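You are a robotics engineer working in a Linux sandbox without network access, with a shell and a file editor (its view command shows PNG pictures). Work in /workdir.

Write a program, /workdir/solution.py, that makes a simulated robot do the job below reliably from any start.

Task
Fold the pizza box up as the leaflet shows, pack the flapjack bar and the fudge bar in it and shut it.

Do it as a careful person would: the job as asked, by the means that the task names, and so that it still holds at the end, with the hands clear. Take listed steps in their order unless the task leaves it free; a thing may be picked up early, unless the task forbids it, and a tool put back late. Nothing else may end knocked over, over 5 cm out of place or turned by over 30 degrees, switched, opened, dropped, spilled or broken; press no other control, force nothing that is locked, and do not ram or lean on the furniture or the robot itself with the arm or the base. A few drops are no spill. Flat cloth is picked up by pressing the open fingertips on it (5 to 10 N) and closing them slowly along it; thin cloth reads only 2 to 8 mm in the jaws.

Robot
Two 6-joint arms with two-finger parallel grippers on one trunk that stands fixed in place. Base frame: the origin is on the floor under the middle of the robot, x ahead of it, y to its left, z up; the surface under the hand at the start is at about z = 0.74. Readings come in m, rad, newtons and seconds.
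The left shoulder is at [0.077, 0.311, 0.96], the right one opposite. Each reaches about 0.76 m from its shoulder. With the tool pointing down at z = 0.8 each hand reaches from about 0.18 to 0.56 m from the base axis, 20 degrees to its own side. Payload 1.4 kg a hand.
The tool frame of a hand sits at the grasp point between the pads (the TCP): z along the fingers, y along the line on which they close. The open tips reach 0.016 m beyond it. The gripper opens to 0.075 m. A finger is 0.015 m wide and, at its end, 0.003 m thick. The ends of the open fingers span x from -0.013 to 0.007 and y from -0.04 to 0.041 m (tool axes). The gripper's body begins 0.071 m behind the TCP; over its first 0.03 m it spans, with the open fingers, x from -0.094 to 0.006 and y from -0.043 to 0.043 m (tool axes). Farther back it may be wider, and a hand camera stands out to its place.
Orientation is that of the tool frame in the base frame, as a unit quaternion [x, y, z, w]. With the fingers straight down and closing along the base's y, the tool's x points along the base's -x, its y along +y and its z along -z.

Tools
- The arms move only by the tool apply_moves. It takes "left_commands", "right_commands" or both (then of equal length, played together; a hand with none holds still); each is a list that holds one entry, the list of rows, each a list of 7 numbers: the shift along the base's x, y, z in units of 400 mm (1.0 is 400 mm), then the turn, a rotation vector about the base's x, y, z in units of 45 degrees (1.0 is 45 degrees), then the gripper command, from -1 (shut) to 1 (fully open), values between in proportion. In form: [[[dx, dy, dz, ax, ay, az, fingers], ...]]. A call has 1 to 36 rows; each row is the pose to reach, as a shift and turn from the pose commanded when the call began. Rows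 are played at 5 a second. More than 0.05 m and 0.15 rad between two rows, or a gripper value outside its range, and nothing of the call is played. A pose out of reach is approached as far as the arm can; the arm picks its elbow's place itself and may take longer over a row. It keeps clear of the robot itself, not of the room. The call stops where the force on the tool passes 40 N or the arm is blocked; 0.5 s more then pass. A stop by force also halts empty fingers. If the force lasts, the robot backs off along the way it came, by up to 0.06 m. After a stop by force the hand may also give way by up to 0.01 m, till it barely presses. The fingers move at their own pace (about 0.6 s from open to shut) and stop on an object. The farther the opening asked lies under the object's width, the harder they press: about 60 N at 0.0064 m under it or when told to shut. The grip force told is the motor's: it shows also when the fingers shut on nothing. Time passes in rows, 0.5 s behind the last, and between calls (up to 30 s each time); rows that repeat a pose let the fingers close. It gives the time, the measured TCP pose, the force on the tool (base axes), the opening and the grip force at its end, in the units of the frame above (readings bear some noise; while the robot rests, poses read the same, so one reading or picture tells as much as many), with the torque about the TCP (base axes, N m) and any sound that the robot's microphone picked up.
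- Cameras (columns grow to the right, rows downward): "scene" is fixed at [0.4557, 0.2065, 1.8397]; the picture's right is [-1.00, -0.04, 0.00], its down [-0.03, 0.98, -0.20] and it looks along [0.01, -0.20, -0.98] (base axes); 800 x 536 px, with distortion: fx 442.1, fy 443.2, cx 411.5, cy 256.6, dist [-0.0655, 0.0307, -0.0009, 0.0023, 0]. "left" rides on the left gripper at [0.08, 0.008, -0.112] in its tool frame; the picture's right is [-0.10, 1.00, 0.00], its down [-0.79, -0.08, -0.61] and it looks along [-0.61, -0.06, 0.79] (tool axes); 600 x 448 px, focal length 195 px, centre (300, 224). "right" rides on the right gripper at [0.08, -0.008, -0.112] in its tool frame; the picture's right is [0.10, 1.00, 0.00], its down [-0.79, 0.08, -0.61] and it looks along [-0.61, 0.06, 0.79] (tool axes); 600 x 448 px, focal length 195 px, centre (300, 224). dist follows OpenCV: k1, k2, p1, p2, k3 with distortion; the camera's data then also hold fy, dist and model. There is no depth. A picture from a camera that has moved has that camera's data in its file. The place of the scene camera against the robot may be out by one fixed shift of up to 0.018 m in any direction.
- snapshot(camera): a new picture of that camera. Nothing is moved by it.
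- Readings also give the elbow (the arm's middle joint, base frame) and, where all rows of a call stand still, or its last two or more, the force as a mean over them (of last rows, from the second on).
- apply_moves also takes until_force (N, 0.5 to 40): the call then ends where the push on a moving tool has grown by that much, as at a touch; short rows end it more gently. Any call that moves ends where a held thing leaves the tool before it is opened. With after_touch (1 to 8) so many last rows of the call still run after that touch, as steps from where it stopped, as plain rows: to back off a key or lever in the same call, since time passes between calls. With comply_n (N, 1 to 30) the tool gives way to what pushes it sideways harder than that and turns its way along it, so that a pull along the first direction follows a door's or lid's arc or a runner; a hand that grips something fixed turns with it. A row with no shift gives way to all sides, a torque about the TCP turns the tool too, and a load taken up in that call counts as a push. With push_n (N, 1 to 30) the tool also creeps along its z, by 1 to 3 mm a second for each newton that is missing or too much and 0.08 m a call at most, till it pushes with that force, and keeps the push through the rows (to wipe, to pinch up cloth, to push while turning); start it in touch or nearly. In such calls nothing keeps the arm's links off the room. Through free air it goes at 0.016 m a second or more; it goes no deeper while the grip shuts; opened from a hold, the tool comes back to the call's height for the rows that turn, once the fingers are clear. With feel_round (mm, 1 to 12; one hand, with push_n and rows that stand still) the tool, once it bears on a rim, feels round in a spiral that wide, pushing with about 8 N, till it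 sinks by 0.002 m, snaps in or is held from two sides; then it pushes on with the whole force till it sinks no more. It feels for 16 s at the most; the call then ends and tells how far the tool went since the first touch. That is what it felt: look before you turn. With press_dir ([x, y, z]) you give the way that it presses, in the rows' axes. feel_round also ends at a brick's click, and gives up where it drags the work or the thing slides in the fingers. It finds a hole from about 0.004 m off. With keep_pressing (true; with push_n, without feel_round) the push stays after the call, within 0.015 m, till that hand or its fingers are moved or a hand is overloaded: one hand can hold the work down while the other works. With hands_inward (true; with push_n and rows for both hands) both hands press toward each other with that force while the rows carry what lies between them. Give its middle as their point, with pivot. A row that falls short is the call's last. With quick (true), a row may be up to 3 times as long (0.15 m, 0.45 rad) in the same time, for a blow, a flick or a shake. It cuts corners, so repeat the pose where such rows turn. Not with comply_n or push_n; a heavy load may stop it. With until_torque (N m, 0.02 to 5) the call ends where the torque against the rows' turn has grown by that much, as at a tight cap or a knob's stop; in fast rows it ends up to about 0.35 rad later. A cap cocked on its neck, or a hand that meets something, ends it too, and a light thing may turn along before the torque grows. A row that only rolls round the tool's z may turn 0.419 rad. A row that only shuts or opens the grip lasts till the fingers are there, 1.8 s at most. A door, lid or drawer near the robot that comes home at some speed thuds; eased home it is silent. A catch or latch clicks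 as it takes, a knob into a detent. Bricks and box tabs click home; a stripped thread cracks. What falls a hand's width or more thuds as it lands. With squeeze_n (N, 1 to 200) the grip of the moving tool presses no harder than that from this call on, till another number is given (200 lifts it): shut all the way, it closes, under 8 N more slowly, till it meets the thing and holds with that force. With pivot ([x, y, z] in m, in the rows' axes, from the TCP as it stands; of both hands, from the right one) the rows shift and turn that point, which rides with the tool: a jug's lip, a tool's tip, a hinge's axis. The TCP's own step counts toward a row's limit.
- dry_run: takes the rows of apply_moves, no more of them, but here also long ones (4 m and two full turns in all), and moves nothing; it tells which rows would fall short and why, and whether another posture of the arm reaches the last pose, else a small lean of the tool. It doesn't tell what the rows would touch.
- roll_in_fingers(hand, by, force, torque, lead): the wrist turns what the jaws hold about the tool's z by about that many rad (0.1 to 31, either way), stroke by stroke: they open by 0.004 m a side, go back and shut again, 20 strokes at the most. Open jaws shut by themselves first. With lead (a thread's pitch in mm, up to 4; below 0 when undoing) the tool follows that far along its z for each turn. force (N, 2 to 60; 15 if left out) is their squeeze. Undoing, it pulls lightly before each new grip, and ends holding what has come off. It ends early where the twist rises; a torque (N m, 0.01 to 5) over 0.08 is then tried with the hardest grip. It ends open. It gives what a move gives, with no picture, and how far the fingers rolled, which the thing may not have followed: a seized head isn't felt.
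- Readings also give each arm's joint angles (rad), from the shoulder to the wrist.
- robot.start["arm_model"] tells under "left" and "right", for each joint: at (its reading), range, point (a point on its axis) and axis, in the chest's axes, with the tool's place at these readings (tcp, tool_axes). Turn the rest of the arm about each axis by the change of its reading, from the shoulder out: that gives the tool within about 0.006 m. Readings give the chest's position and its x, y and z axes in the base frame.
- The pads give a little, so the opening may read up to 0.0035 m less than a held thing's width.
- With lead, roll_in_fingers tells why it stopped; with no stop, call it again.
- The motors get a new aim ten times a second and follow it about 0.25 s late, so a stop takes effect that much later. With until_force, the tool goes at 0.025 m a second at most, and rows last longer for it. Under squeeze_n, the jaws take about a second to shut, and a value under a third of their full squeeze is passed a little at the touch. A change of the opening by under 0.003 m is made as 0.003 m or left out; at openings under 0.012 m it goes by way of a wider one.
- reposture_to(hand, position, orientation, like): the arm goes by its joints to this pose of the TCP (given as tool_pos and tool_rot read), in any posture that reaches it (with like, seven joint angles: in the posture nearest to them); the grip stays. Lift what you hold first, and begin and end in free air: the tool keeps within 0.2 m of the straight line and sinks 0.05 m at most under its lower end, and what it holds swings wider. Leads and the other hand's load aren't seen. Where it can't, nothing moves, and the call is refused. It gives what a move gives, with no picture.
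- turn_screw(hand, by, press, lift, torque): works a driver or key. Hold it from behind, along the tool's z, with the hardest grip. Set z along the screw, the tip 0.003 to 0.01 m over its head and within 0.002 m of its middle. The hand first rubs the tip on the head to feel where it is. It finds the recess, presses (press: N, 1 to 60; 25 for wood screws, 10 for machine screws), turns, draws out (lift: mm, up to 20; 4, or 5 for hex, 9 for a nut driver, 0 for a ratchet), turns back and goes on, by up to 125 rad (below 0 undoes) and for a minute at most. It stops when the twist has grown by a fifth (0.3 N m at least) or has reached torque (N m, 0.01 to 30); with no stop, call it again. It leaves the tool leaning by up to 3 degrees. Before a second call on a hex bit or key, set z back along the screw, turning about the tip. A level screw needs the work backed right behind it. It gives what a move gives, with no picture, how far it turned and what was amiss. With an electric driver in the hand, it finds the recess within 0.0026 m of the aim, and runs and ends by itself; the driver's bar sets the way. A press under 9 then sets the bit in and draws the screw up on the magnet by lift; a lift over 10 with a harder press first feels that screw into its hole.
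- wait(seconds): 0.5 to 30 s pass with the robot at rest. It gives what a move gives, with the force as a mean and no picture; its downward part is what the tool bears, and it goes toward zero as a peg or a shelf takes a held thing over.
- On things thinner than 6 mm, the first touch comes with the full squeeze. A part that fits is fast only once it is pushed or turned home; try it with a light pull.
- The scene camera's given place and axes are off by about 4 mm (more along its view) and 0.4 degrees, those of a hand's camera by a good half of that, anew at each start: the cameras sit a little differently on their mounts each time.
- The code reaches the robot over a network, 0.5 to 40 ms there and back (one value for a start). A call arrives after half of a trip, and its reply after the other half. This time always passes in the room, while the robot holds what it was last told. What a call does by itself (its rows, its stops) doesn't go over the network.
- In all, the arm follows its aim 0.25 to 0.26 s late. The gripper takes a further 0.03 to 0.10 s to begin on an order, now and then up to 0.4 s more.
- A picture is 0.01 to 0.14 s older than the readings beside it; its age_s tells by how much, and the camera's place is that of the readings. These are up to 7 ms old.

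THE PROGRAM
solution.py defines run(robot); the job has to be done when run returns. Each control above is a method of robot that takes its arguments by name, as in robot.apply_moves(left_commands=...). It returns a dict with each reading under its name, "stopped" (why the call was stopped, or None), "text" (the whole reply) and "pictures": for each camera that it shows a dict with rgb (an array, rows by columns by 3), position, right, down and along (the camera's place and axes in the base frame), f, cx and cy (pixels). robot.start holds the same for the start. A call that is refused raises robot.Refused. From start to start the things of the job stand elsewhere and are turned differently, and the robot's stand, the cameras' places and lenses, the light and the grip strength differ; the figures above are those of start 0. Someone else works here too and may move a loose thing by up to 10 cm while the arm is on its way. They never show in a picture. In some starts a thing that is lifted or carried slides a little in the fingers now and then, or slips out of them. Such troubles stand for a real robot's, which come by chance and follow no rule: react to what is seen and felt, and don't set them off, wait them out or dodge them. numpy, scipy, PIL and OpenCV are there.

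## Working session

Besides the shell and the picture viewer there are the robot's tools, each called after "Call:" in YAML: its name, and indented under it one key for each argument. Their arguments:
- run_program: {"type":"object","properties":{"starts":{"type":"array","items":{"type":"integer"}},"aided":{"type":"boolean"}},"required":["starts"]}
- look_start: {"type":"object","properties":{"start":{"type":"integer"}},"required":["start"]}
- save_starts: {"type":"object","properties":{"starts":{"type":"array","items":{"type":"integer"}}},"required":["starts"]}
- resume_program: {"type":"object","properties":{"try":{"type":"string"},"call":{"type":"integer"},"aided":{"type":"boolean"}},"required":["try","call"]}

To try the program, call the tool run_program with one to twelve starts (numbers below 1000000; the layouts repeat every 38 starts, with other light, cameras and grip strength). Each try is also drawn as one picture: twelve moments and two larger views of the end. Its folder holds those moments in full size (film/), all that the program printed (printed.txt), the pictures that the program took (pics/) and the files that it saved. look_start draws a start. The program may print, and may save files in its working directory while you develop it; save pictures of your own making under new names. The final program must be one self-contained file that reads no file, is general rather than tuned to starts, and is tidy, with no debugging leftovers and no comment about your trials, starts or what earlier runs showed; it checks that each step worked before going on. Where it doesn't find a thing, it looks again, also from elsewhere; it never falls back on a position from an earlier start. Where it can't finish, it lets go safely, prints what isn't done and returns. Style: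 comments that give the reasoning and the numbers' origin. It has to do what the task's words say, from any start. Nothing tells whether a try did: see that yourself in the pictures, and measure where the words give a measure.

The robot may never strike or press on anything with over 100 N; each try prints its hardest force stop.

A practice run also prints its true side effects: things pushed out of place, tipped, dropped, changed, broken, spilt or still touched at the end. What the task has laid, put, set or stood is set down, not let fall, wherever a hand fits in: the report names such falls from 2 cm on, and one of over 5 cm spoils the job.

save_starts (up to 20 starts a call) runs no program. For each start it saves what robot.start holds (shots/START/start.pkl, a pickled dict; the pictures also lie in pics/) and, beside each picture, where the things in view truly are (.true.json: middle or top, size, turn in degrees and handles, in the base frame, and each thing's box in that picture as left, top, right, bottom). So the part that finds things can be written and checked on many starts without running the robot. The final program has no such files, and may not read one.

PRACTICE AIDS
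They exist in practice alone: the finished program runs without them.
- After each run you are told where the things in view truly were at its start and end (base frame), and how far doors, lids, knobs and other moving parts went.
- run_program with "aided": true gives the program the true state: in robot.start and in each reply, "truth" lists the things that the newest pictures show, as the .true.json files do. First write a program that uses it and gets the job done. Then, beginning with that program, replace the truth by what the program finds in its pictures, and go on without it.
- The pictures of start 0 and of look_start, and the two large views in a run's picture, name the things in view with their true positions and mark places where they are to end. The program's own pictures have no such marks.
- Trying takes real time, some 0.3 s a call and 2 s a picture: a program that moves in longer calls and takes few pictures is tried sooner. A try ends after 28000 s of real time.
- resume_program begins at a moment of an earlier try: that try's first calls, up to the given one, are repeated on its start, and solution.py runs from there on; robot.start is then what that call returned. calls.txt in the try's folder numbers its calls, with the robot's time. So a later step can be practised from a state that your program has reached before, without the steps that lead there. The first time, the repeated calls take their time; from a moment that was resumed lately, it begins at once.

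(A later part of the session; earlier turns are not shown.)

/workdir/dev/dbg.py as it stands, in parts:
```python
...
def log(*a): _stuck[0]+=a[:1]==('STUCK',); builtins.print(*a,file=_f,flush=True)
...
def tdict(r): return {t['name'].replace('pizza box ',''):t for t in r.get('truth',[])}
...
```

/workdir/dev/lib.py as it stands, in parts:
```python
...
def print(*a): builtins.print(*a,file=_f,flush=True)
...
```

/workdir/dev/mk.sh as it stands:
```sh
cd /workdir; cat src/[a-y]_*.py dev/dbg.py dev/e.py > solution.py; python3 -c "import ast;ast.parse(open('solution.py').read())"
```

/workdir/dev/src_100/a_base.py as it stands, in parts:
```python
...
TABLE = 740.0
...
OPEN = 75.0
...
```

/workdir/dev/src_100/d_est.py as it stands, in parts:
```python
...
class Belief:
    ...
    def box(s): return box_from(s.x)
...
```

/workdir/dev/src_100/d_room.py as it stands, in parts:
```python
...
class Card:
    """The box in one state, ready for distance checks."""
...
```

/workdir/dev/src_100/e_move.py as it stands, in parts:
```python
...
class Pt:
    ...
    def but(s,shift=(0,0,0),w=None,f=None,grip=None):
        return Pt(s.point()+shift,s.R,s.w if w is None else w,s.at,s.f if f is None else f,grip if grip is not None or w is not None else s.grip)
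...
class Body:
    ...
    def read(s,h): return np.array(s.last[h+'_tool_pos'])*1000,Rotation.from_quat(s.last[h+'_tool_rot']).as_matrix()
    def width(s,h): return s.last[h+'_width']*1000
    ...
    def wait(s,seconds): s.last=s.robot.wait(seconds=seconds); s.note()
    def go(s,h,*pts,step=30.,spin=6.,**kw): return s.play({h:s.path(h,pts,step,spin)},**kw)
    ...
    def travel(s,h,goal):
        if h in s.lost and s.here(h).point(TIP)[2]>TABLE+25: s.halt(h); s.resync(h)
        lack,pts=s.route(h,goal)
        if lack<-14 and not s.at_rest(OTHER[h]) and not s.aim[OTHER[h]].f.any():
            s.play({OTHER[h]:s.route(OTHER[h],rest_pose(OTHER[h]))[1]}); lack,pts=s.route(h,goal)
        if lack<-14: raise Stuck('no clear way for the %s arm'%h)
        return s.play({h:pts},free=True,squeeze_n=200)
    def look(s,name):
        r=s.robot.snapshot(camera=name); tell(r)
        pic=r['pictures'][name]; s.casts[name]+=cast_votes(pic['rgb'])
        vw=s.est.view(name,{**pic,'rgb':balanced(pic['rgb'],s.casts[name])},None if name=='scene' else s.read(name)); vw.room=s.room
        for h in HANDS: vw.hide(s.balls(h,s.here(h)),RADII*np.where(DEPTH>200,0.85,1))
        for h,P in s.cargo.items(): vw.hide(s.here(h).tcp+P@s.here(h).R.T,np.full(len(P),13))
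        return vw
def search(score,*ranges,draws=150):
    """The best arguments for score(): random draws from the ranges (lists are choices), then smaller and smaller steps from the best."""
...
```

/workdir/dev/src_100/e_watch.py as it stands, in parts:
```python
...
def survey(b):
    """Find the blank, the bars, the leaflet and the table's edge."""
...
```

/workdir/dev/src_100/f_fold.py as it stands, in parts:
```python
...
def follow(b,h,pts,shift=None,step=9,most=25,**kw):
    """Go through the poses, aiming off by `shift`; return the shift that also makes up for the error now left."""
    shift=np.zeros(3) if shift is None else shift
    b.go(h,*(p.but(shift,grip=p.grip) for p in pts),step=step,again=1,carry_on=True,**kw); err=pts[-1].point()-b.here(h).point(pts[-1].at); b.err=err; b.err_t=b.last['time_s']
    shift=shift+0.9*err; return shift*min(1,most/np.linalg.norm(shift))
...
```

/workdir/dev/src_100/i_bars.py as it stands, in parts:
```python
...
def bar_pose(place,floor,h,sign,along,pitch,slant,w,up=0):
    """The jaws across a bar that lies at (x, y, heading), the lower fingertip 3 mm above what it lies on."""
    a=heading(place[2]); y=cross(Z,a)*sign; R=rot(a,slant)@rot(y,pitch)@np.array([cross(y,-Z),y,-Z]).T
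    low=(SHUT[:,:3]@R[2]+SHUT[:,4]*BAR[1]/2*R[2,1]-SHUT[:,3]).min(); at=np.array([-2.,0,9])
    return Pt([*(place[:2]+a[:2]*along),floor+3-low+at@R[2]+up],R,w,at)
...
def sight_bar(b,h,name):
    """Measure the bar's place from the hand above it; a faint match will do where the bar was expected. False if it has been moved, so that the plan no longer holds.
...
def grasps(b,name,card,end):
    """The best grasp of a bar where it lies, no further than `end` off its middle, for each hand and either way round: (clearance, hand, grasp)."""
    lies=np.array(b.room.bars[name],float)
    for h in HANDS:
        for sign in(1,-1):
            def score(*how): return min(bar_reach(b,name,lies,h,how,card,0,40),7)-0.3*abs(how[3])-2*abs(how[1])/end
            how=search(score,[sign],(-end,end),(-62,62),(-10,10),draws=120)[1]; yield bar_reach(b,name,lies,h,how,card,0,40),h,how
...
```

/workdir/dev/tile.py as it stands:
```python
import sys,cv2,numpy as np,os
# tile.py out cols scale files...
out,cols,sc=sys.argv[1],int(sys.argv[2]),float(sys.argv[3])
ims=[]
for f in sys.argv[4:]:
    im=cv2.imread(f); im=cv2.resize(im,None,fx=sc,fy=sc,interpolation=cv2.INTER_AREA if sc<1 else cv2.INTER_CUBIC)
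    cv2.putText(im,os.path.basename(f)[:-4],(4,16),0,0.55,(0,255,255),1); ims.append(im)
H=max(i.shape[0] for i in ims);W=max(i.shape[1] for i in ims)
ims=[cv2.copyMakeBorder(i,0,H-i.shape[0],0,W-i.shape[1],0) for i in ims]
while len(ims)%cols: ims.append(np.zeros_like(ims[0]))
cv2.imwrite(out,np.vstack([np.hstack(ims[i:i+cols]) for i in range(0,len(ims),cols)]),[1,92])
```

```bash
cd /workdir && grep -A50 -m1 '^#crease wing-' runs/100_start81/out.txt | cut -c1-110 | sed '/^#pinch flap/,$d'; grep -B8 -A6 'STUCK' runs/100_start84/out.txt | cut -c1-190; sed -n 8,60p runs/100_start79/out.txt | cut -c1-110 | sed '/^#pinch/,$d'; python3 dev/tile.py view/a.jpg 3 0.7 runs/100_start72/v02[3-6]*.jpg
```

```text
#crease wing- 15:r,-1,-232,0,-12 hold -252,18,0,13,2,-69 t980 cpu170
  v88l  0.88/108 ~ 
   !! row 3 (left hand):  limit at 40 N (the readings are 
    hold l -259,20,0 e -13,-2,-2 F -3,0,17 w0/0 | 
  v89r  0.94/102 ~ 
    at130 r -233,-68,20 e -1,-4,-7 F 1,-7,2 w34/1 | 
    held r -232,-60,15 e 1,-19,-5 F 1,-7,1 w34/2 | 
  v90r  0.93/106 ~wing-=86 
@30 1010.3
#crease wing- 15:r,-1,-227,0,-12 hold -252,18,0,13,2,-69 t1010 cpu172
  v91r  0.93/109 ~ 
    at130 r -227,-66,20 e 0,-2,-8 F 1,-6,1 w34/2 | 
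    held r -226,-59,17 e 4,-18,-4 F 1,-7,1 w34/2 | 
  v92r  0.92/103 ~ 
@31 1027.1
pinch flap only -9 leaflet 153
  places 1 best 12
shift 479,37,60 -> 440,-5,90 4:s,l,-1,2,0,0 side+ 1
  v93l  0.60/144 ~ 
    grasp l 4,86,38 e 2,-1,1 F 1,1,2 w3/14 | 
    there l -96,92,40 e 5,3,2 F 1,4,0 w3/14 | 
  v94l  0.68/162 ~B439,0,90 
@32 1047.5
#true bear- 8:r,28,-6,-60,11,0,16 hold 89,-46,52,7,-21,22 t1048 cpu180
  v95l  0.88/148 ~ 
    hold l 95,-42,48 e 8,1,-6 F 2,1,13 w3/2 | 
  v96r  0.84/152 ~ 
    at166 r -48,-75,14 e -3,-4,2 F -4,3,0 w0/44 | 
    held r -45,-73,14 e -1,-7,7 F -2,1,2 w0/44 | 
  v97r  0.82/168 ~flap=19 bear-=99 
@33 1075.6
#crease wing- 14:r,1,-212,0,-8 hold -165,7,0,24,-6,-71 t1076 cpu183
  v98l  0.90/147 ~ 
    hold l -160,12,-2 e 5,4,-5 F 3,3,22 w0/44 | 
  v99r  0.80/85 ~ 
    at130 r -210,-72,22 e 1,-8,-5 F 0,-7,1 w34/1 | 
    held r -210,-62,16 e 3,-22,-3 F 0,-7,1 w34/1 | 
  v100r  0.83/84 ~wing-=83 
@34 1108.7
#crease wing- 13:r,1,-243,0,-8 hold -183,45,0,21,10,71 t1109 cpu185
  v101l  0.84/256 ~ 
    hold l -177,50,-2 e 5,4,-5 F 6,4,21 w0/44 | 
  v102r  0.88/100 ~ 
    at130 r -242,-74,22 e 1,-9,-5 F 1,-9,0 w35/1 | 
    held r -242,-65,17 e 2,-24,0 F 1,-7,0 w35/2 | 
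  v103r  0.91/103 ~ 
@35 1142.7
#crease wing- 12:r,1,-267,0,-8 hold -210,45,0,29,4,60 t1143 cpu187
  v104l  0.90/235 ~ 
    hold l -205,50,-2 e 6,5,-5 F 8,6,22 w0/44 | 
  v105r  0.86/81 ~ 
   !!  ["right OOR: row 1 (row 1: the arm would meet the robot's body; short by 0.004 m and 0.122 rad)"]
   !!  ["right OOR: row 1 (row 1: the arm would meet the robot's body; short by 0.005 m and 0.14 rad)"]
   !!  ["right OOR: row 1 (row 1: the arm would meet the robot's body; short by 0.004 m and 0.105 rad)"]
   !!  ["right OOR: row 1 (row 1: the arm would meet the robot's body; short by 0.005 m and 0.122 rad)"]
   !!  ["right OOR: row 1 (row 1: the arm would meet the robot's body; short by 0.007 m and 0.14 rad)"]
   !!  ["right OOR: row 1 (row 1: the arm would meet the robot's body; short by 0.007 m and 0.122 rad)"]
   !!  ["right OOR: row 1 (row 1: the arm would meet the robot's body; short by 0.008 m and 0.14 rad)"]
   !!  ["right OOR: row 1 (row 1: the arm would meet the robot's body; short by 0.008 m and 0.122 rad)"]
STUCK an arm cannot follow its way
  v79r  0.93/109 ~flap=10 B391,-157,77 
@28 979.2
lift the flap only 1 leaflet 10
  places 1 best 10
shift 391,-157,77 -> 455,-5,75 4:s,r,1,1,-3,0 side+ 1
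  v80r  0.73/148 ~ 
@1 26.7
#clear away the flapjack 0  t27 cpu5
clear 9 left 588,116,84 99/8 638,198,104 0 1,0,24,-9
bar 0.68 592,108,86 588,116,84 
    down l 336,96,18 e 0,0,4 F 2,0,4 w75/0 | 
    grip l 337,95,16 e 0,-1,5 F -2,5,3 w49/5 | 
lack 2
    set l 438,105,15 e 0,4,4 F -2,5,3 w49/4 | 
bar 0.64 -2,2,0 
@2 51.8
#clear away the flapjack 0  t52 cpu12
@3 56.4
#clear away the fudge 0  t56 cpu13
clear -inf None 672,24,42 71/-4
tow 7 right 561,51,17 1,-43,-46,0
bar 0.45 656,8,40 672,24,42 
    down r 263,-3,15 e 2,-2,3 F -7,5,1 w75/0 | 
    grip r 260,0,11 e -2,0,-2 F -1,-1,0 w47/9 | 
lack 0
    set r 239,121,11 e -1,-2,2 F 0,0,3 w47/8 | 
bar 0.45 -5,-3,-3 
seek fudge 0.64 568,52,18 
@4 83.6
#clear away the fudge 0  t84 cpu20
clear 7 left 568,52,18 157/7 573,118,-53 78 1,0,-35,0
bar 0.62 572,52,20 568,52,18 
    down l 278,85,16 e 1,-1,4 F -2,-1,4 w75/0 | 
    grip l 279,85,16 e 1,-2,8 F 0,-3,4 w48/7 | 
lack 3
    set l 336,121,13 e 0,3,4 F -1,2,4 w48/6 | 
bar 0.60 -9,6,-179 
@5 110.3
#clear away the fudge 0  t110 cpu26
clear 7 left 564,124,128 81/14 711,291,199 0 -1,0,-46,0
bar 0.50 560,132,128 564,124,128 
    down l 339,133,12 e 0,2,-1 F -1,2,3 w75/0 | 
    grip l 340,131,12 e 1,0,0 F 0,-1,0 w48/8 | 
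lack 0
    set l 555,89,13 e 0,2,4 F -1,3,3 w47/6 | 
bar 0.54 1,1,-179 
seek fudge 0.64 712,296,18 
@6 141.0
#clear away the fudge 0  t141 cpu31
@7 141.0
```

View /workdir/view/a.jpg

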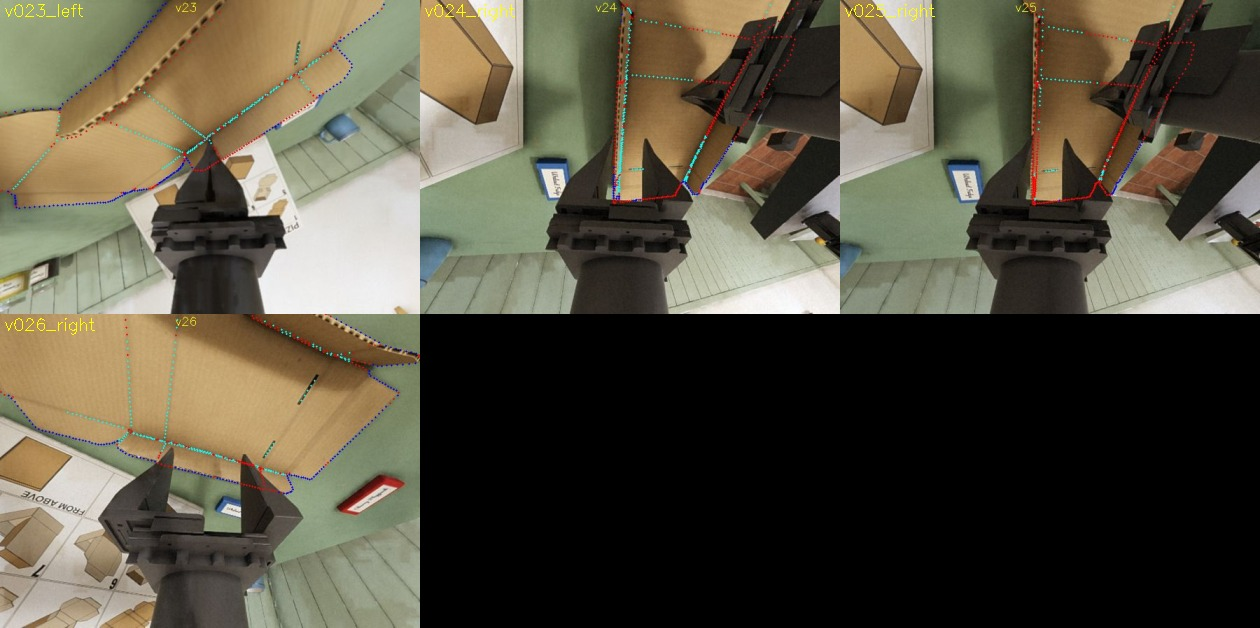

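```bash
cd /workdir && python3 - <<'E'
import glob,re
n=0;bad=[];F={}
for f in sorted(glob.glob('runs/09[0-9]_start*/out.txt')+glob.glob('runs/1*_start*/out.txt')+glob.glob('runs/08[5-9]_start*/out.txt')):
    L=open(f).read().split('\n')
    for i,l in enumerate(L):
        if l.startswith('    grip '):
            m=re.search(r'w(\d+)/(\d+)',l); w,g=map(int,m.groups())
            if abs(w-48)>=7: continue
            j=i+1
            while not L[j].startswith('bar ') and j<len(L)-1 and not L[j].startswith('@'): j+=1
            n+=1; slip=any('left the tool' in x for x in L[i:j]) or not any(x.startswith(('    set','    back')) for x in L[i:j]); F.setdefault(g,[0,0])[0]+=1; F[g][1]+=slip
            if slip:
                k=max(k for k in range(i) if L[k].startswith(('pack','clear','tow')))
                print(f[5:-8],L[k][:50],'|',l[9:60],'|',[x[6:30] for x in L[i:j] if '!!' in x],L[j][:60])
print(n,sorted(F.items()))
E
grep -h -o 'side effects: [^;]*' -r runs/*/printed.txt 2>/dev/null | sort | uniq -c | head; ls runs/100_start80
```

```text
091_start44 pack 6 32,0,90 8 left -1,0,-9,-5 | l 243,-35,13 e -1,-3,0 F 0,2,1 w49/4 |  | ['row 4 (left hand): the h'] bar 0.67 35,212,-25 true 492,230,748,-26,0
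091_start48 pack 8,8,8,8 -2,34,180 9 left -1,0,-14,5 | l 220,-155,13 e 1,2,0 F 0,3,1 w48/4 |  | ['row 10 (left hand): the '] bar 0.26 148,156,50 true 539,170,748,-38,180
093_start39 clear 7 left 336,68,40 132/2 460,274,85 0 -1,2,0,0 | l 186,134,9 e 1,0,-1 F 0,1,3 w49/3 |  | ['row 3 (left hand): the h'] bar 0.53 -124,-202,-45 true 335,71,748,-140,0
093_start39 pack 6 32,0,90 8 left -1,1,-14,-5 | l 237,-116,13 e 2,2,0 F 1,6,1 w49/4 |  | ['row 4 (left hand): the h'] bar 0.61 118,205,-39 true 573,213,748,140,0
093_start54 pack 5 -2,-34,360 8 left -1,-1,-22,-5 | l 199,-178,15 e -1,0,2 F 0,-6,0 w48/3 |  | ['row 4 (left hand): the h'] bar 0.72 148,202,42 true 616,182,748,132,0
093_start62 tow 1 right 499,7,34 1,-44,-50,-10 | r 382,11,17 e 0,0,1 F -7,0,1 w48/6 |  | ['row 4 (right hand): the '] bar 0.47 137,-35,34 true 645,-12,748,-109,0
096_start48 pack 6 32,0,90 8 left 1,0,-9,6 | l 261,-127,15 e -1,0,1 F 1,6,0 w48/4 |  | ['row 4 (left hand): the h'] bar 0.53 126,233,15 true 550,259,748,14,0
100_start67 pack 4 -36,0,270 8 right 1,-3,-37,-5 | r -144,-272,11 e 0,-2,0 F 2,-6,1 w49/3 |  | ['row 4 (right hand): the '] bar 0.63 257,-144,28 
100_start80 pack 5 32,0,90 8 left -1,0,-19,-6 | l 192,-118,13 e -1,0,4 F 0,4,3 w48/4 |  | ['row 4 (left hand): the h'] bar 0.68 134,145,-5 
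100_start80 pack 5 32,0,90 8 left -1,0,-17,-6 | l 198,-113,13 e -2,-1,1 F 0,7,2 w48/4 |  | ['row 4 (left hand): the h'] bar 0.65 126,149,-5 
100_start80 pack 6 32,0,90 8 left -1,0,-15,-6 | l 198,-100,13 e -1,-2,0 F 0,-2,0 w49/3 |  | ['row 4 (left hand): the h'] bar 0.64 114,152,-5 
217 [(2, [1, 0]), (3, [26, 4]), (4, [52, 6]), (5, [23, 0]), (6, [21, 1]), (7, [45, 0]), (8, [23, 0]), (9, [18, 0]), (10, [8, 0])]
calls.txt
ck_1.pkl
ck_10.pkl
ck_11.pkl
ck_12.pkl
ck_13.pkl
ck_14.pkl
ck_15.pkl
ck_16.pkl
ck_17.pkl
ck_18.pkl
ck_19.pkl
ck_2.pkl
ck_20.pkl
ck_21.pkl
ck_22.pkl
ck_23.pkl
ck_24.pkl
ck_25.pkl
ck_26.pkl
ck_27.pkl
ck_28.pkl
ck_29.pkl
ck_3.pkl
ck_30.pkl
ck_31.pkl
ck_32.pkl
ck_33.pkl
ck_34.pkl
ck_35.pkl
ck_36.pkl
ck_37.pkl
ck_38.pkl
ck_39.pkl
ck_4.pkl
ck_40.pkl
ck_41.pkl
ck_42.pkl
ck_43.pkl
ck_5.pkl
ck_6.pkl
ck_7.pkl
ck_8.pkl
ck_9.pkl
film
film.png
out.txt
pics
printed.txt
solution.py
v001.pkl
v001_scene.jpg
v002.pkl
v002_left.jpg
v003.pkl
v003_left.jpg
v004.pkl
v004_right.jpg
v005.pkl
v005_right.jpg
v006.pkl
v006_right.jpg
v007.pkl
v007_right.jpg
v008.pkl
v008_right.jpg
v009.pkl
v009_right.jpg
v010.pkl
v010_right.jpg
v011.pkl
v011_right.jpg
v012.pkl
v012_right.jpg
v013.pkl
v013_right.jpg
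v014.pkl
v014_right.jpg
v015.pkl
v015_right.jpg
v016.pkl
v016_right.jpg
v017.pkl
v017_left.jpg
v018.pkl
v018_left.jpg
v019.pkl
v019_left.jpg
v020.pkl
v020_right.jpg
v021.pkl
v021_right.jpg
v022.pkl
v022_right.jpg
v023.pkl
v023_right.jpg
v024.pkl
v024_right.jpg
v025.pkl
v025_right.jpg
v026.pkl
v026_left.jpg
v027.pkl
v027_left.jpg
v028.pkl
v028_left.jpg
v029.pkl
v029_left.jpg
v030.pkl
v030_left.jpg
v031.pkl
v031_right.jpg
v032.pkl
v032_right.jpg
v033.pkl
v033_right.jpg
v034.pkl
v034_right.jpg
v035.pkl
v035_left.jpg
v036.pkl
v036_left.jpg
v037.pkl
v037_left.jpg
v038.pkl
v038_left.jpg
v039.pkl
v039_right.jpg
v040.pkl
v040_right.jpg
v041.pkl
v041_right.jpg
v042.pkl
v042_left.jpg
v043.pkl
v043_left.jpg
v044.pkl
v044_left.jpg
v045.pkl
v045_left.jpg
v046.pkl
v046_left.jpg
v047.pkl
v047_left.jpg
v048.pkl
v048_left.jpg
v049.pkl
v049_left.jpg
v050.pkl
v050_left.jpg
v051.pkl
v051_left.jpg
v052.pkl
v052_left.jpg
v053.pkl
v053_left.jpg
v054.pkl
v054_right.jpg
v055.pkl
v055_left.jpg
v056.pkl
v056_left.jpg
v057.pkl
v057_left.jpg
v058.pkl
v058_left.jpg
v059.pkl
v059_left.jpg
v060.pkl
v060_right.jpg
v061.pkl
v061_right.jpg
v062.pkl
v062_right.jpg
v063.pkl
v063_right.jpg
v064.pkl
v064_right.jpg
v065.pkl
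v065_right.jpg
v066.pkl
v066_left.jpg
v067.pkl
v067_left.jpg
v068.pkl
v068_right.jpg
v069.pkl
v069_left.jpg
v070.pkl
v070_left.jpg
v071.pkl
v071_left.jpg
v072.pkl
v072_right.jpg
v073.pkl
v073_left.jpg
v074.pkl
v074_left.jpg
v075.pkl
v075_left.jpg
v076.pkl
v076_left.jpg
v077.pkl
v077_right.jpg
v078.pkl
v078_right.jpg
v079.pkl
v079_right.jpg
v080.pkl
v080_left.jpg
v081.pkl
v081_right.jpg
v082.pkl
v082_left.jpg
v083.pkl
v083_left.jpg
v084.pkl
v084_right.jpg
v085.pkl
v085_right.jpg
v086.pkl
v086_right.jpg
v087.pkl
v087_right.jpg
v088.pkl
v088_right.jpg
v089.pkl
v089_right.jpg
v090.pkl
v090_right.jpg
v091.pkl
v091_left.jpg
v092.pkl
v092_right.jpg
v093.pkl
v093_right.jpg
v094.pkl
v094_right.jpg
v095.pkl
v095_right.jpg
v096.pkl
v096_left.jpg
v097.pkl
v097_left.jpg
v098.pkl
v098_right.jpg
v099.pkl
v099_right.jpg
v100.pkl
v100_right.jpg
v101.pkl
v101_right.jpg
v102.pkl
v102_right.jpg
v103.pkl
v103_right.jpg
v104.pkl
v104_right.jpg
v105.pkl
v105_right.jpg
v106.pkl
v106_right.jpg
v107.pkl
v107_right.jpg
v108.pkl
v108_left.jpg
v109.pkl
v109_left.jpg
v110.pkl
v110_left.jpg
v111.pkl
v111_right.jpg
v112.pkl
v112_right.jpg
v113.pkl
v113_right.jpg
v114.pkl
v114_right.jpg
v115.pkl
v115_right.jpg
v116.pkl
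v116_left.jpg
v117.pkl
v117_left.jpg
v118.pkl
v118_right.jpg
v119.pkl
v119_right.jpg
v120.pkl
v120_right.jpg
v121.pkl
v121_left.jpg
v122.pkl
v122_right.jpg
v123.pkl
v123_right.jpg
v124.pkl
v124_left.jpg
v125.pkl
v125_left.jpg
v126.pkl
v126_left.jpg
v127.pkl
v127_right.jpg
v128.pkl
v128_left.jpg
v129.pkl
v129_right.jpg
v130.pkl
v130_right.jpg
```

```bash
cd /workdir && cat > dev/e.py <<'E'
def run(robot):
    b=Body(robot); survey(b); name='flapjack'
    room,h,how=max(grasps(b,name,Card(b.est.box()),8),key=lambda f:f[0]-0.1*abs(f[2][2]))
    def pick(w,**k): return bar_pose(b.room.bars[name],TABLE,h,*how,w,**k)
    b.travel(h,pick(OPEN,up=50)); sight_bar(b,h,name)
    shift=follow(b,h,[pick(OPEN,up=25)],step=14); shift=follow(b,h,[pick(OPEN)],shift*0.8,step=10,most=14); grasp=pick(48).but(shift*0.8,grip=30)
    def say(t): log(t,'w%.1f f%.1f'%(b.width(h),b.last[h+'_finger_force']))
    for sq in(5,5,5,5,6,6,6,6):
        b.go(h,grasp.but(w=60),step=5,squeeze_n=200,again=1,carry_on=True); b.go(h,grasp.but(w=54),step=5); b.go(h,*[grasp]*6,squeeze_n=sq); say('sq%d'%sq)
        b.wait(0.5); say('   wait')
        b.go(h,*[grasp]*3,squeeze_n=sq); say('   same')
        b.go(h,*[grasp]*3,squeeze_n=sq+1); say('   +1')
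    b.go(h,grasp.but(w=70),step=5,squeeze_n=200,again=1,carry_on=True); b.go(h,pick(OPEN,up=60)); b.look(h); log(tdict(_shot[0]).get(name+' bar'))
E
sh dev/mk.sh
```

```text
(no output)
```

Call:
run_program:
  starts: [80,54]
  aided: true

```text
start 80: the program ran to its end; ended at 105 s after 70 calls; force stops 0; side effects: none; picture: runs/101_start80/film.png
truly, at the start (base frame, m): pizza box middle [0.464, -0.081, 0.741], turned 112.0 degrees; flapjack bar middle [0.65, 0.298, 0.748], turned -121.0 degrees; pizza box inside top [0.463, -0.082, 0.743], turned 112.0 degrees; fudge bar middle [0.669, 0.141, 0.748], turned -150.0 degrees; pizza box back wall middle [0.355, -0.126, 0.741], turned to -0.0 degrees (shut 90.0, open 0.0); pizza box lid middle [0.25, -0.169, 0.741], turned to 0.0 degrees (shut 90.0, open 0.0); pizza box right back ear middle [0.313, -0.021, 0.741], turned to 0.0 degrees (shut 90.0, open 0.0); pizza box right lid wing middle [0.208, -0.075, 0.741], turned to 0.0 degrees (shut 90.0, open 0.0); pizza box left back ear middle [0.398, -0.23, 0.741], turned to 0.0 degrees (shut 90.0, open 0.0); pizza box left lid wing middle [0.286, -0.265, 0.741], turned to 0.0 degrees (shut 90.0, open 0.0); pizza box lid flap middle [0.15, -0.21, 0.741], turned to 0.0 degrees (shut 90.0, open 0.0); pizza box right side middle [0.422, 0.023, 0.741], turned to 0.0 degrees (shut 90.0, open 0.0); pizza box left side middle [0.507, -0.186, 0.741], turned to 0.0 degrees (shut 90.0, open 0.0); pizza box front wall middle [0.574, -0.037, 0.741], turned to -0.0 degrees (shut 90.0, open 0.0); pizza box right front ear middle [0.53, 0.068, 0.741], turned to -0.0 degrees (shut 90.0, open 0.0); pizza box left front ear middle [0.616, -0.142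, 0.741], turned to -0.0 degrees (shut 90.0, open 0.0)
truly, at the end (base frame, m): pizza box middle [0.464, -0.081, 0.741], turned 112.0 degrees; flapjack bar middle [0.65, 0.299, 0.748], turned -120.0 degrees; pizza box inside top [0.463, -0.082, 0.743], turned 112.0 degrees; fudge bar middle [0.669, 0.141, 0.748], turned -150.0 degrees; pizza box right front ear middle [0.53, 0.068, 0.741], turned to -0.0 degrees (shut 90.0, open 0.0); pizza box left lid wing middle [0.286, -0.265, 0.741], turned to 0.0 degrees (shut 90.0, open 0.0); pizza box inner wall middle [0.629, -0.014, 0.741], turned to -0.0 degrees (shut 90.0, open 0.0); pizza box left back ear middle [0.398, -0.23, 0.741], turned to 0.0 degrees (shut 90.0, open 0.0); pizza box lid flap middle [0.15, -0.21, 0.741], turned to 0.0 degrees (shut 90.0, open 0.0); pizza box lid middle [0.25, -0.169, 0.741], turned to 0.0 degrees (shut 90.0, open 0.0); pizza box wall top middle [0.602, -0.025, 0.741], turned to -0.0 degrees (shut 90.0, open 0.0); pizza box front wall middle [0.574, -0.037, 0.741], turned to -0.0 degrees (shut 90.0, open 0.0); pizza box right side middle [0.422, 0.023, 0.741], turned to 0.0 degrees (shut 90.0, open 0.0); pizza box back wall middle [0.355, -0.126, 0.741], turned to -0.0 degrees (shut 90.0, open 0.0); pizza box right lid wing middle [0.208, -0.075, 0.741], turned to 0.0 degrees (shut 90.0, open 0.0); pizza box left side middle [0.507, -0.186, 0.741], turned to 0.0 degrees (shut 90.0, open 0.0)
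truly, parts that move: pizza box back wall turns from 90 (shut) to 0 (open) degrees: -0 at the start, -0 to -0 on the way, -0 at the end; pizza box lid turns from 90 (shut) to 0 (open) degrees: 0 at the start, 0 to 0 on the way, 0 at the end; pizza box right back ear turns from 90 (shut) to 0 (open) degrees: 0 at the start, 0 to 0 on the way, 0 at the end; pizza box right lid wing turns from 90 (shut) to 0 (open) degrees: 0 at the start, 0 to 0 on the way, 0 at the end; pizza box left back ear turns from 90 (shut) to 0 (open) degrees: 0 at the start, 0 to 0 on the way, 0 at the end; pizza box left lid wing turns from 90 (shut) to 0 (open) degrees: 0 at the start, 0 to 0 on the way, 0 at the end; pizza box lid flap turns from 90 (shut) to 0 (open) degrees: 0 at the start, 0 to 0 on the way, 0 at the end; pizza box right side turns from 90 (shut) to 0 (open) degrees: 0 at the start, 0 to 0 on the way, 0 at the end

start 54: the program ran to its end; ended at 101 s after 70 calls; force stops 0; side effects: none; picture: runs/101_start54/film.png
truly, at the start (base frame, m): pizza box middle [0.387, -0.144, 0.741], turned 158.0 degrees; flapjack bar middle [0.295, 0.195, 0.748], turned 30.0 degrees; pizza box inside top [0.386, -0.145, 0.743], turned 158.0 degrees; fudge bar middle [0.592, 0.143, 0.748], turned 103.0 degrees; pizza box right side middle [0.282, -0.102, 0.741], turned to 0.0 degrees (shut 90.0, open 0.0); pizza box right front ear middle [0.325, 0.007, 0.741], turned to -0.0 degrees (shut 90.0, open 0.0); pizza box right back ear middle [0.238, -0.211, 0.741], turned to 0.0 degrees (shut 90.0, open 0.0); pizza box front wall middle [0.43, -0.034, 0.741], turned to -0.0 degrees (shut 90.0, open 0.0); pizza box back wall middle [0.343, -0.254, 0.741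], turned to -0.0 degrees (shut 90.0, open 0.0); pizza box wall top middle [0.442, -0.006, 0.741], turned to -0.0 degrees (shut 90.0, open 0.0); pizza box inner wall middle [0.452, 0.021, 0.741], turned to -0.0 degrees (shut 90.0, open 0.0); pizza box left side middle [0.492, -0.186, 0.741], turned to -0.0 degrees (shut 90.0, open 0.0); pizza box left front ear middle [0.535, -0.077, 0.741], turned to -0.0 degrees (shut 90.0, open 0.0); pizza box left back ear middle [0.448, -0.295, 0.741], turned to 0.0 degrees (shut 90.0, open 0.0); pizza box right lid wing middle [0.204, -0.324, 0.741], turned to 0.0 degrees (shut 90.0, open 0.0); pizza box lid middle [0.301, -0.359, 0.741], turned to 0.0 degrees (shut 90.0, open 0.0)
truly, at the end (base frame, m): pizza box middle [0.387, -0.144, 0.741], turned 158.0 degrees; flapjack bar middle [0.295, 0.195, 0.748], turned 30.0 degrees; pizza box inside top [0.386, -0.145, 0.743], turned 158.0 degrees; fudge bar middle [0.592, 0.143, 0.748], turned 103.0 degrees; pizza box right front ear middle [0.325, 0.007, 0.741], turned to -0.0 degrees (shut 90.0, open 0.0); pizza box inner wall middle [0.452, 0.021, 0.741], turned to -0.0 degrees (shut 90.0, open 0.0); pizza box lid middle [0.301, -0.359, 0.741], turned to 0.0 degrees (shut 90.0, open 0.0); pizza box wall top middle [0.442, -0.006, 0.741], turned to -0.0 degrees (shut 90.0, open 0.0); pizza box right lid wing middle [0.204, -0.324, 0.741], turned to 0.0 degrees (shut 90.0, open 0.0); pizza box lid flap middle [0.261, -0.459, 0.741], turned to 0.0 degrees (shut 90.0, open 0.0); pizza box front wall middle [0.43, -0.034, 0.741], turned to -0.0 degrees (shut 90.0, open 0.0); pizza box left lid wing middle [0.395, -0.4, 0.741], turned to 0.0 degrees (shut 90.0, open 0.0); pizza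 box back wall middle [0.343, -0.254, 0.741], turned to -0.0 degrees (shut 90.0, open 0.0); pizza box right back ear middle [0.238, -0.211, 0.741], turned to 0.0 degrees (shut 90.0, open 0.0); pizza box right side middle [0.282, -0.102, 0.741], turned to 0.0 degrees (shut 90.0, open 0.0); pizza box left back ear middle [0.448, -0.295, 0.741], turned to 0.0 degrees (shut 90.0, open 0.0)
truly, parts that move: pizza box right side turns from 90 (shut) to 0 (open) degrees: 0 at the start, 0 to 0 on the way, 0 at the end; pizza box right front ear turns from 90 (shut) to 0 (open) degrees: -0 at the start, -0 to -0 on the way, -0 at the end; pizza box right back ear turns from 90 (shut) to 0 (open) degrees: 0 at the start, 0 to 0 on the way, 0 at the end; pizza box front wall turns from 90 (shut) to 0 (open) degrees: -0 at the start, -0 to -0 on the way, -0 at the end; pizza box back wall turns from 90 (shut) to 0 (open) degrees: -0 at the start, -0 to -0 on the way, -0 at the end; pizza box wall top turns from 90 (shut) to 0 (open) degrees: -0 at the start, -0 to -0 on the way, -0 at the end; pizza box inner wall turns from 90 (shut) to 0 (open) degrees: -0 at the start, -0 to -0 on the way, -0 at the end; pizza box left side turns from 90 (shut) to 0 (open) degrees: -0 at the start, -0 to -0 on the way, -0 at the end
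```

```bash
cd /workdir && for k in 80 54; do sed -n '/^bar/,$p' runs/101_start$k/out.txt | tr '\n' ' ' | sed 's/sq/\nsq/g; s/  */ /g'; echo; done
```

```text
bar 0.54 640,288,60 644,300,58 true 650,298,748,-121,0 
sq5 w47.0 f6.4 wait w47.0 f6.4 same w47.0 f5.9 +1 w47.0 f6.3 
sq5 w46.8 f8.8 wait w46.8 f8.8 same w46.8 f8.7 +1 w46.8 f8.9 
sq5 w46.8 f8.6 wait w46.8 f9.0 same w46.8 f8.8 +1 w46.8 f8.8 
sq5 w47.0 f7.0 wait w47.0 f6.3 same w47.0 f6.9 +1 w47.0 f6.6 
sq6 w47.5 f3.5 wait w47.5 f4.3 same w47.5 f3.7 +1 w46.8 f8.0 
sq6 w46.8 f8.6 wait w46.8 f8.2 same w46.8 f8.5 +1 w46.8 f8.7 
sq6 w47.5 f3.4 wait w47.5 f3.9 same w47.5 f3.6 +1 w46.8 f7.8 
sq6 w46.8 f9.0 wait w46.8 f9.0 same w46.8 f9.5 +1 w46.8 f9.7 {'name': 'flapjack bar', 'centre': [0.65, 0.299, 0.748], 'size': [0.11, 0.048, 0.017], 'yaw': -120.0, 'tilt': 0, 'foot_top_z': [0.74, 0.757]} 
bar 0.64 296,196,30 296,196,32 true 295,195,748,30,0 
sq5 w47.0 f6.8 wait w47.0 f6.6 same w47.0 f7.3 +1 w47.0 f7.0 
sq5 w47.5 f4.8 wait w47.5 f4.9 same w47.5 f4.7 +1 w47.5 f5.0 
sq5 w47.0 f7.1 wait w47.0 f6.5 same w47.0 f6.7 +1 w47.0 f7.3 
sq5 w47.0 f6.7 wait w47.0 f6.9 same w47.0 f7.5 +1 w47.0 f6.3 
sq6 w46.8 f9.8 wait w46.8 f10.0 same w46.8 f9.8 +1 w46.8 f10.0 
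sq6 w47.5 f3.7 wait w47.5 f3.0 same w47.5 f4.0 +1 w47.0 f7.8 
sq6 w47.0 f6.9 wait w47.0 f6.2 same w47.0 f6.6 +1 w47.0 f6.1 
sq6 w46.8 f9.4 wait w46.8 f9.6 same w46.8 f9.5 +1 w46.8 f9.7 {'name': 'flapjack bar', 'centre': [0.295, 0.195, 0.748], 'size': [0.11, 0.048, 0.017], 'yaw': 30.0, 'tilt': 0, 'foot_top_z': [0.74, 0.757]} 
```

```bash
cd /workdir && python3 - <<'E'
s=open('dev/e.py').read()
s=s.replace("for sq in(5,5,5,5,6,6,6,6):","for sq in([14] if b.room.bars[name][0]>500 else [199]):")
open('dev/e.py','w').write(s)
E
sh dev/mk.sh
```

```text
(no output)
```

Call:
run_program:
  starts: [80,54]
  aided: true

```text
start 80: the program ran to its end; ended at 50 s after 28 calls; force stops 0; side effects: none; picture: runs/102_start80/film.png
truly, at the start (base frame, m): pizza box middle [0.464, -0.081, 0.741], turned 112.0 degrees; flapjack bar middle [0.65, 0.298, 0.748], turned -121.0 degrees; pizza box inside top [0.463, -0.082, 0.743], turned 112.0 degrees; fudge bar middle [0.669, 0.141, 0.748], turned -150.0 degrees; pizza box back wall middle [0.355, -0.126, 0.741], turned to -0.0 degrees (shut 90.0, open 0.0); pizza box lid middle [0.25, -0.169, 0.741], turned to 0.0 degrees (shut 90.0, open 0.0); pizza box right back ear middle [0.313, -0.021, 0.741], turned to 0.0 degrees (shut 90.0, open 0.0); pizza box right lid wing middle [0.208, -0.075, 0.741], turned to 0.0 degrees (shut 90.0, open 0.0); pizza box left back ear middle [0.398, -0.23, 0.741], turned to 0.0 degrees (shut 90.0, open 0.0); pizza box left lid wing middle [0.286, -0.265, 0.741], turned to 0.0 degrees (shut 90.0, open 0.0); pizza box lid flap middle [0.15, -0.21, 0.741], turned to 0.0 degrees (shut 90.0, open 0.0); pizza box right side middle [0.422, 0.023, 0.741], turned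 to 0.0 degrees (shut 90.0, open 0.0); pizza box left side middle [0.507, -0.186, 0.741], turned to 0.0 degrees (shut 90.0, open 0.0); pizza box front wall middle [0.574, -0.037, 0.741], turned to -0.0 degrees (shut 90.0, open 0.0); pizza box right front ear middle [0.53, 0.068, 0.741], turned to -0.0 degrees (shut 90.0, open 0.0); pizza box left front ear middle [0.616, -0.142, 0.741], turned to -0.0 degrees (shut 90.0, open 0.0)
truly, at the end (base frame, m): pizza box middle [0.464, -0.081, 0.741], turned 112.0 degrees; flapjack bar middle [0.65, 0.298, 0.748], turned -121.0 degrees; pizza box inside top [0.463, -0.082, 0.743], turned 112.0 degrees; fudge bar middle [0.669, 0.141, 0.748], turned -150.0 degrees; pizza box right front ear middle [0.53, 0.068, 0.741], turned to -0.0 degrees (shut 90.0, open 0.0); pizza box left lid wing middle [0.286, -0.265, 0.741], turned to 0.0 degrees (shut 90.0, open 0.0); pizza box inner wall middle [0.629, -0.014, 0.741], turned to -0.0 degrees (shut 90.0, open 0.0); pizza box left back ear middle [0.398, -0.23, 0.741], turned to 0.0 degrees (shut 90.0, open 0.0); pizza box lid flap middle [0.15, -0.21, 0.741], turned to 0.0 degrees (shut 90.0, open 0.0); pizza box wall top middle [0.602, -0.025, 0.741], turned to -0.0 degrees (shut 90.0, open 0.0); pizza box lid middle [0.25, -0.169, 0.741], turned to 0.0 degrees (shut 90.0, open 0.0); pizza box front wall middle [0.574, -0.037, 0.741], turned to -0.0 degrees (shut 90.0, open 0.0); pizza box right side middle [0.422, 0.023, 0.741], turned to 0.0 degrees (shut 90.0, open 0.0); pizza box back wall middle [0.355, -0.126, 0.741], turned to -0.0 degrees (shut 90.0, open 0.0); pizza box right lid wing middle [0.208, -0.075, 0.741], turned to 0.0 degrees (shut 90.0, open 0.0); pizza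 box left side middle [0.507, -0.186, 0.741], turned to 0.0 degrees (shut 90.0, open 0.0)
truly, parts that move: pizza box back wall turns from 90 (shut) to 0 (open) degrees: -0 at the start, -0 to -0 on the way, -0 at the end; pizza box lid turns from 90 (shut) to 0 (open) degrees: 0 at the start, 0 to 0 on the way, 0 at the end; pizza box right back ear turns from 90 (shut) to 0 (open) degrees: 0 at the start, 0 to 0 on the way, 0 at the end; pizza box right lid wing turns from 90 (shut) to 0 (open) degrees: 0 at the start, 0 to 0 on the way, 0 at the end; pizza box left back ear turns from 90 (shut) to 0 (open) degrees: 0 at the start, 0 to 0 on the way, 0 at the end; pizza box left lid wing turns from 90 (shut) to 0 (open) degrees: 0 at the start, 0 to 0 on the way, 0 at the end; pizza box lid flap turns from 90 (shut) to 0 (open) degrees: 0 at the start, 0 to 0 on the way, 0 at the end; pizza box right side turns from 90 (shut) to 0 (open) degrees: 0 at the start, 0 to 0 on the way, 0 at the end

start 54: the program ran to its end; ended at 48 s after 28 calls; force stops 0; side effects: stall flapjack broken; picture: runs/102_start54/film.png
truly, at the start (base frame, m): pizza box middle [0.387, -0.144, 0.741], turned 158.0 degrees; flapjack bar middle [0.295, 0.195, 0.748], turned 30.0 degrees; pizza box inside top [0.386, -0.145, 0.743], turned 158.0 degrees; fudge bar middle [0.592, 0.143, 0.748], turned 103.0 degrees; pizza box right side middle [0.282, -0.102, 0.741], turned to 0.0 degrees (shut 90.0, open 0.0); pizza box right front ear middle [0.325, 0.007, 0.741], turned to -0.0 degrees (shut 90.0, open 0.0); pizza box right back ear middle [0.238, -0.211, 0.741], turned to 0.0 degrees (shut 90.0, open 0.0); pizza box front wall middle [0.43,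 -0.034, 0.741], turned to -0.0 degrees (shut 90.0, open 0.0); pizza box back wall middle [0.343, -0.254, 0.741], turned to -0.0 degrees (shut 90.0, open 0.0); pizza box wall top middle [0.442, -0.006, 0.741], turned to -0.0 degrees (shut 90.0, open 0.0); pizza box inner wall middle [0.452, 0.021, 0.741], turned to -0.0 degrees (shut 90.0, open 0.0); pizza box left side middle [0.492, -0.186, 0.741], turned to -0.0 degrees (shut 90.0, open 0.0); pizza box left front ear middle [0.535, -0.077, 0.741], turned to -0.0 degrees (shut 90.0, open 0.0); pizza box left back ear middle [0.448, -0.295, 0.741], turned to 0.0 degrees (shut 90.0, open 0.0); pizza box right lid wing middle [0.204, -0.324, 0.741], turned to 0.0 degrees (shut 90.0, open 0.0); pizza box lid middle [0.301, -0.359, 0.741], turned to 0.0 degrees (shut 90.0, open 0.0)
truly, at the end (base frame, m): pizza box middle [0.387, -0.144, 0.741], turned 158.0 degrees; flapjack bar middle [0.295, 0.197, 0.748], turned 30.0 degrees; pizza box inside top [0.386, -0.145, 0.743], turned 158.0 degrees; fudge bar middle [0.592, 0.143, 0.748], turned 103.0 degrees; pizza box right front ear middle [0.325, 0.007, 0.741], turned to -0.0 degrees (shut 90.0, open 0.0); pizza box inner wall middle [0.452, 0.021, 0.741], turned to -0.0 degrees (shut 90.0, open 0.0); pizza box lid middle [0.301, -0.359, 0.741], turned to 0.0 degrees (shut 90.0, open 0.0); pizza box wall top middle [0.442, -0.006, 0.741], turned to -0.0 degrees (shut 90.0, open 0.0); pizza box right lid wing middle [0.204, -0.324, 0.741], turned to 0.0 degrees (shut 90.0, open 0.0); pizza box lid flap middle [0.261, -0.459, 0.741], turned to 0.0 degrees (shut 90.0, open 0.0); pizza box front wall middle [0.43, -0.034, 0.741], turned to -0.0 degrees (shut 90.0, open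 0.0); pizza box left lid wing middle [0.395, -0.4, 0.741], turned to 0.0 degrees (shut 90.0, open 0.0); pizza box back wall middle [0.343, -0.254, 0.741], turned to -0.0 degrees (shut 90.0, open 0.0); pizza box right back ear middle [0.238, -0.211, 0.741], turned to 0.0 degrees (shut 90.0, open 0.0); pizza box right side middle [0.282, -0.102, 0.741], turned to 0.0 degrees (shut 90.0, open 0.0); pizza box left back ear middle [0.448, -0.295, 0.741], turned to 0.0 degrees (shut 90.0, open 0.0)
truly, parts that move: pizza box right side turns from 90 (shut) to 0 (open) degrees: 0 at the start, 0 to 0 on the way, 0 at the end; pizza box right front ear turns from 90 (shut) to 0 (open) degrees: -0 at the start, -0 to -0 on the way, -0 at the end; pizza box right back ear turns from 90 (shut) to 0 (open) degrees: 0 at the start, 0 to 0 on the way, 0 at the end; pizza box front wall turns from 90 (shut) to 0 (open) degrees: -0 at the start, -0 to -0 on the way, -0 at the end; pizza box back wall turns from 90 (shut) to 0 (open) degrees: -0 at the start, -0 to -0 on the way, -0 at the end; pizza box wall top turns from 90 (shut) to 0 (open) degrees: -0 at the start, -0 to -0 on the way, -0 at the end; pizza box inner wall turns from 90 (shut) to 0 (open) degrees: -0 at the start, -0 to -0 on the way, -0 at the end; pizza box left side turns from 90 (shut) to 0 (open) degrees: -0 at the start, -0 to -0 on the way, -0 at the end
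```

```bash
cd /workdir && for k in 80 54; do sed -n '/^bar/,$p' runs/102_start$k/out.txt | tr '\n' ' ' | sed 's/sq/\nsq/g; s/  */ /g'; echo; done
```

```text
bar 0.53 640,284,60 644,300,58 true 650,298,748,-121,0 
sq14 w46.3 f13.3 wait w46.3 f12.4 same w46.3 f12.4 +1 w46.3 f13.2 {'name': 'flapjack bar', 'centre': [0.65, 0.298, 0.748], 'size': [0.11, 0.048, 0.017], 'yaw': -121.0, 'tilt': 0, 'foot_top_z': [0.74, 0.757]} 
bar 0.64 296,196,30 296,196,32 true 295,195,748,30,0 !! ['heard: crack'] 
sq199 w34.1 f28.9 wait w34.1 f28.5 same w34.1 f28.4 +1 w34.1 f28.5 {'name': 'flapjack bar', 'centre': [0.295, 0.197, 0.748], 'size': [0.11, 0.048, 0.017], 'yaw': 30.0, 'tilt': 0, 'foot_top_z': [0.74, 0.757]} 
```

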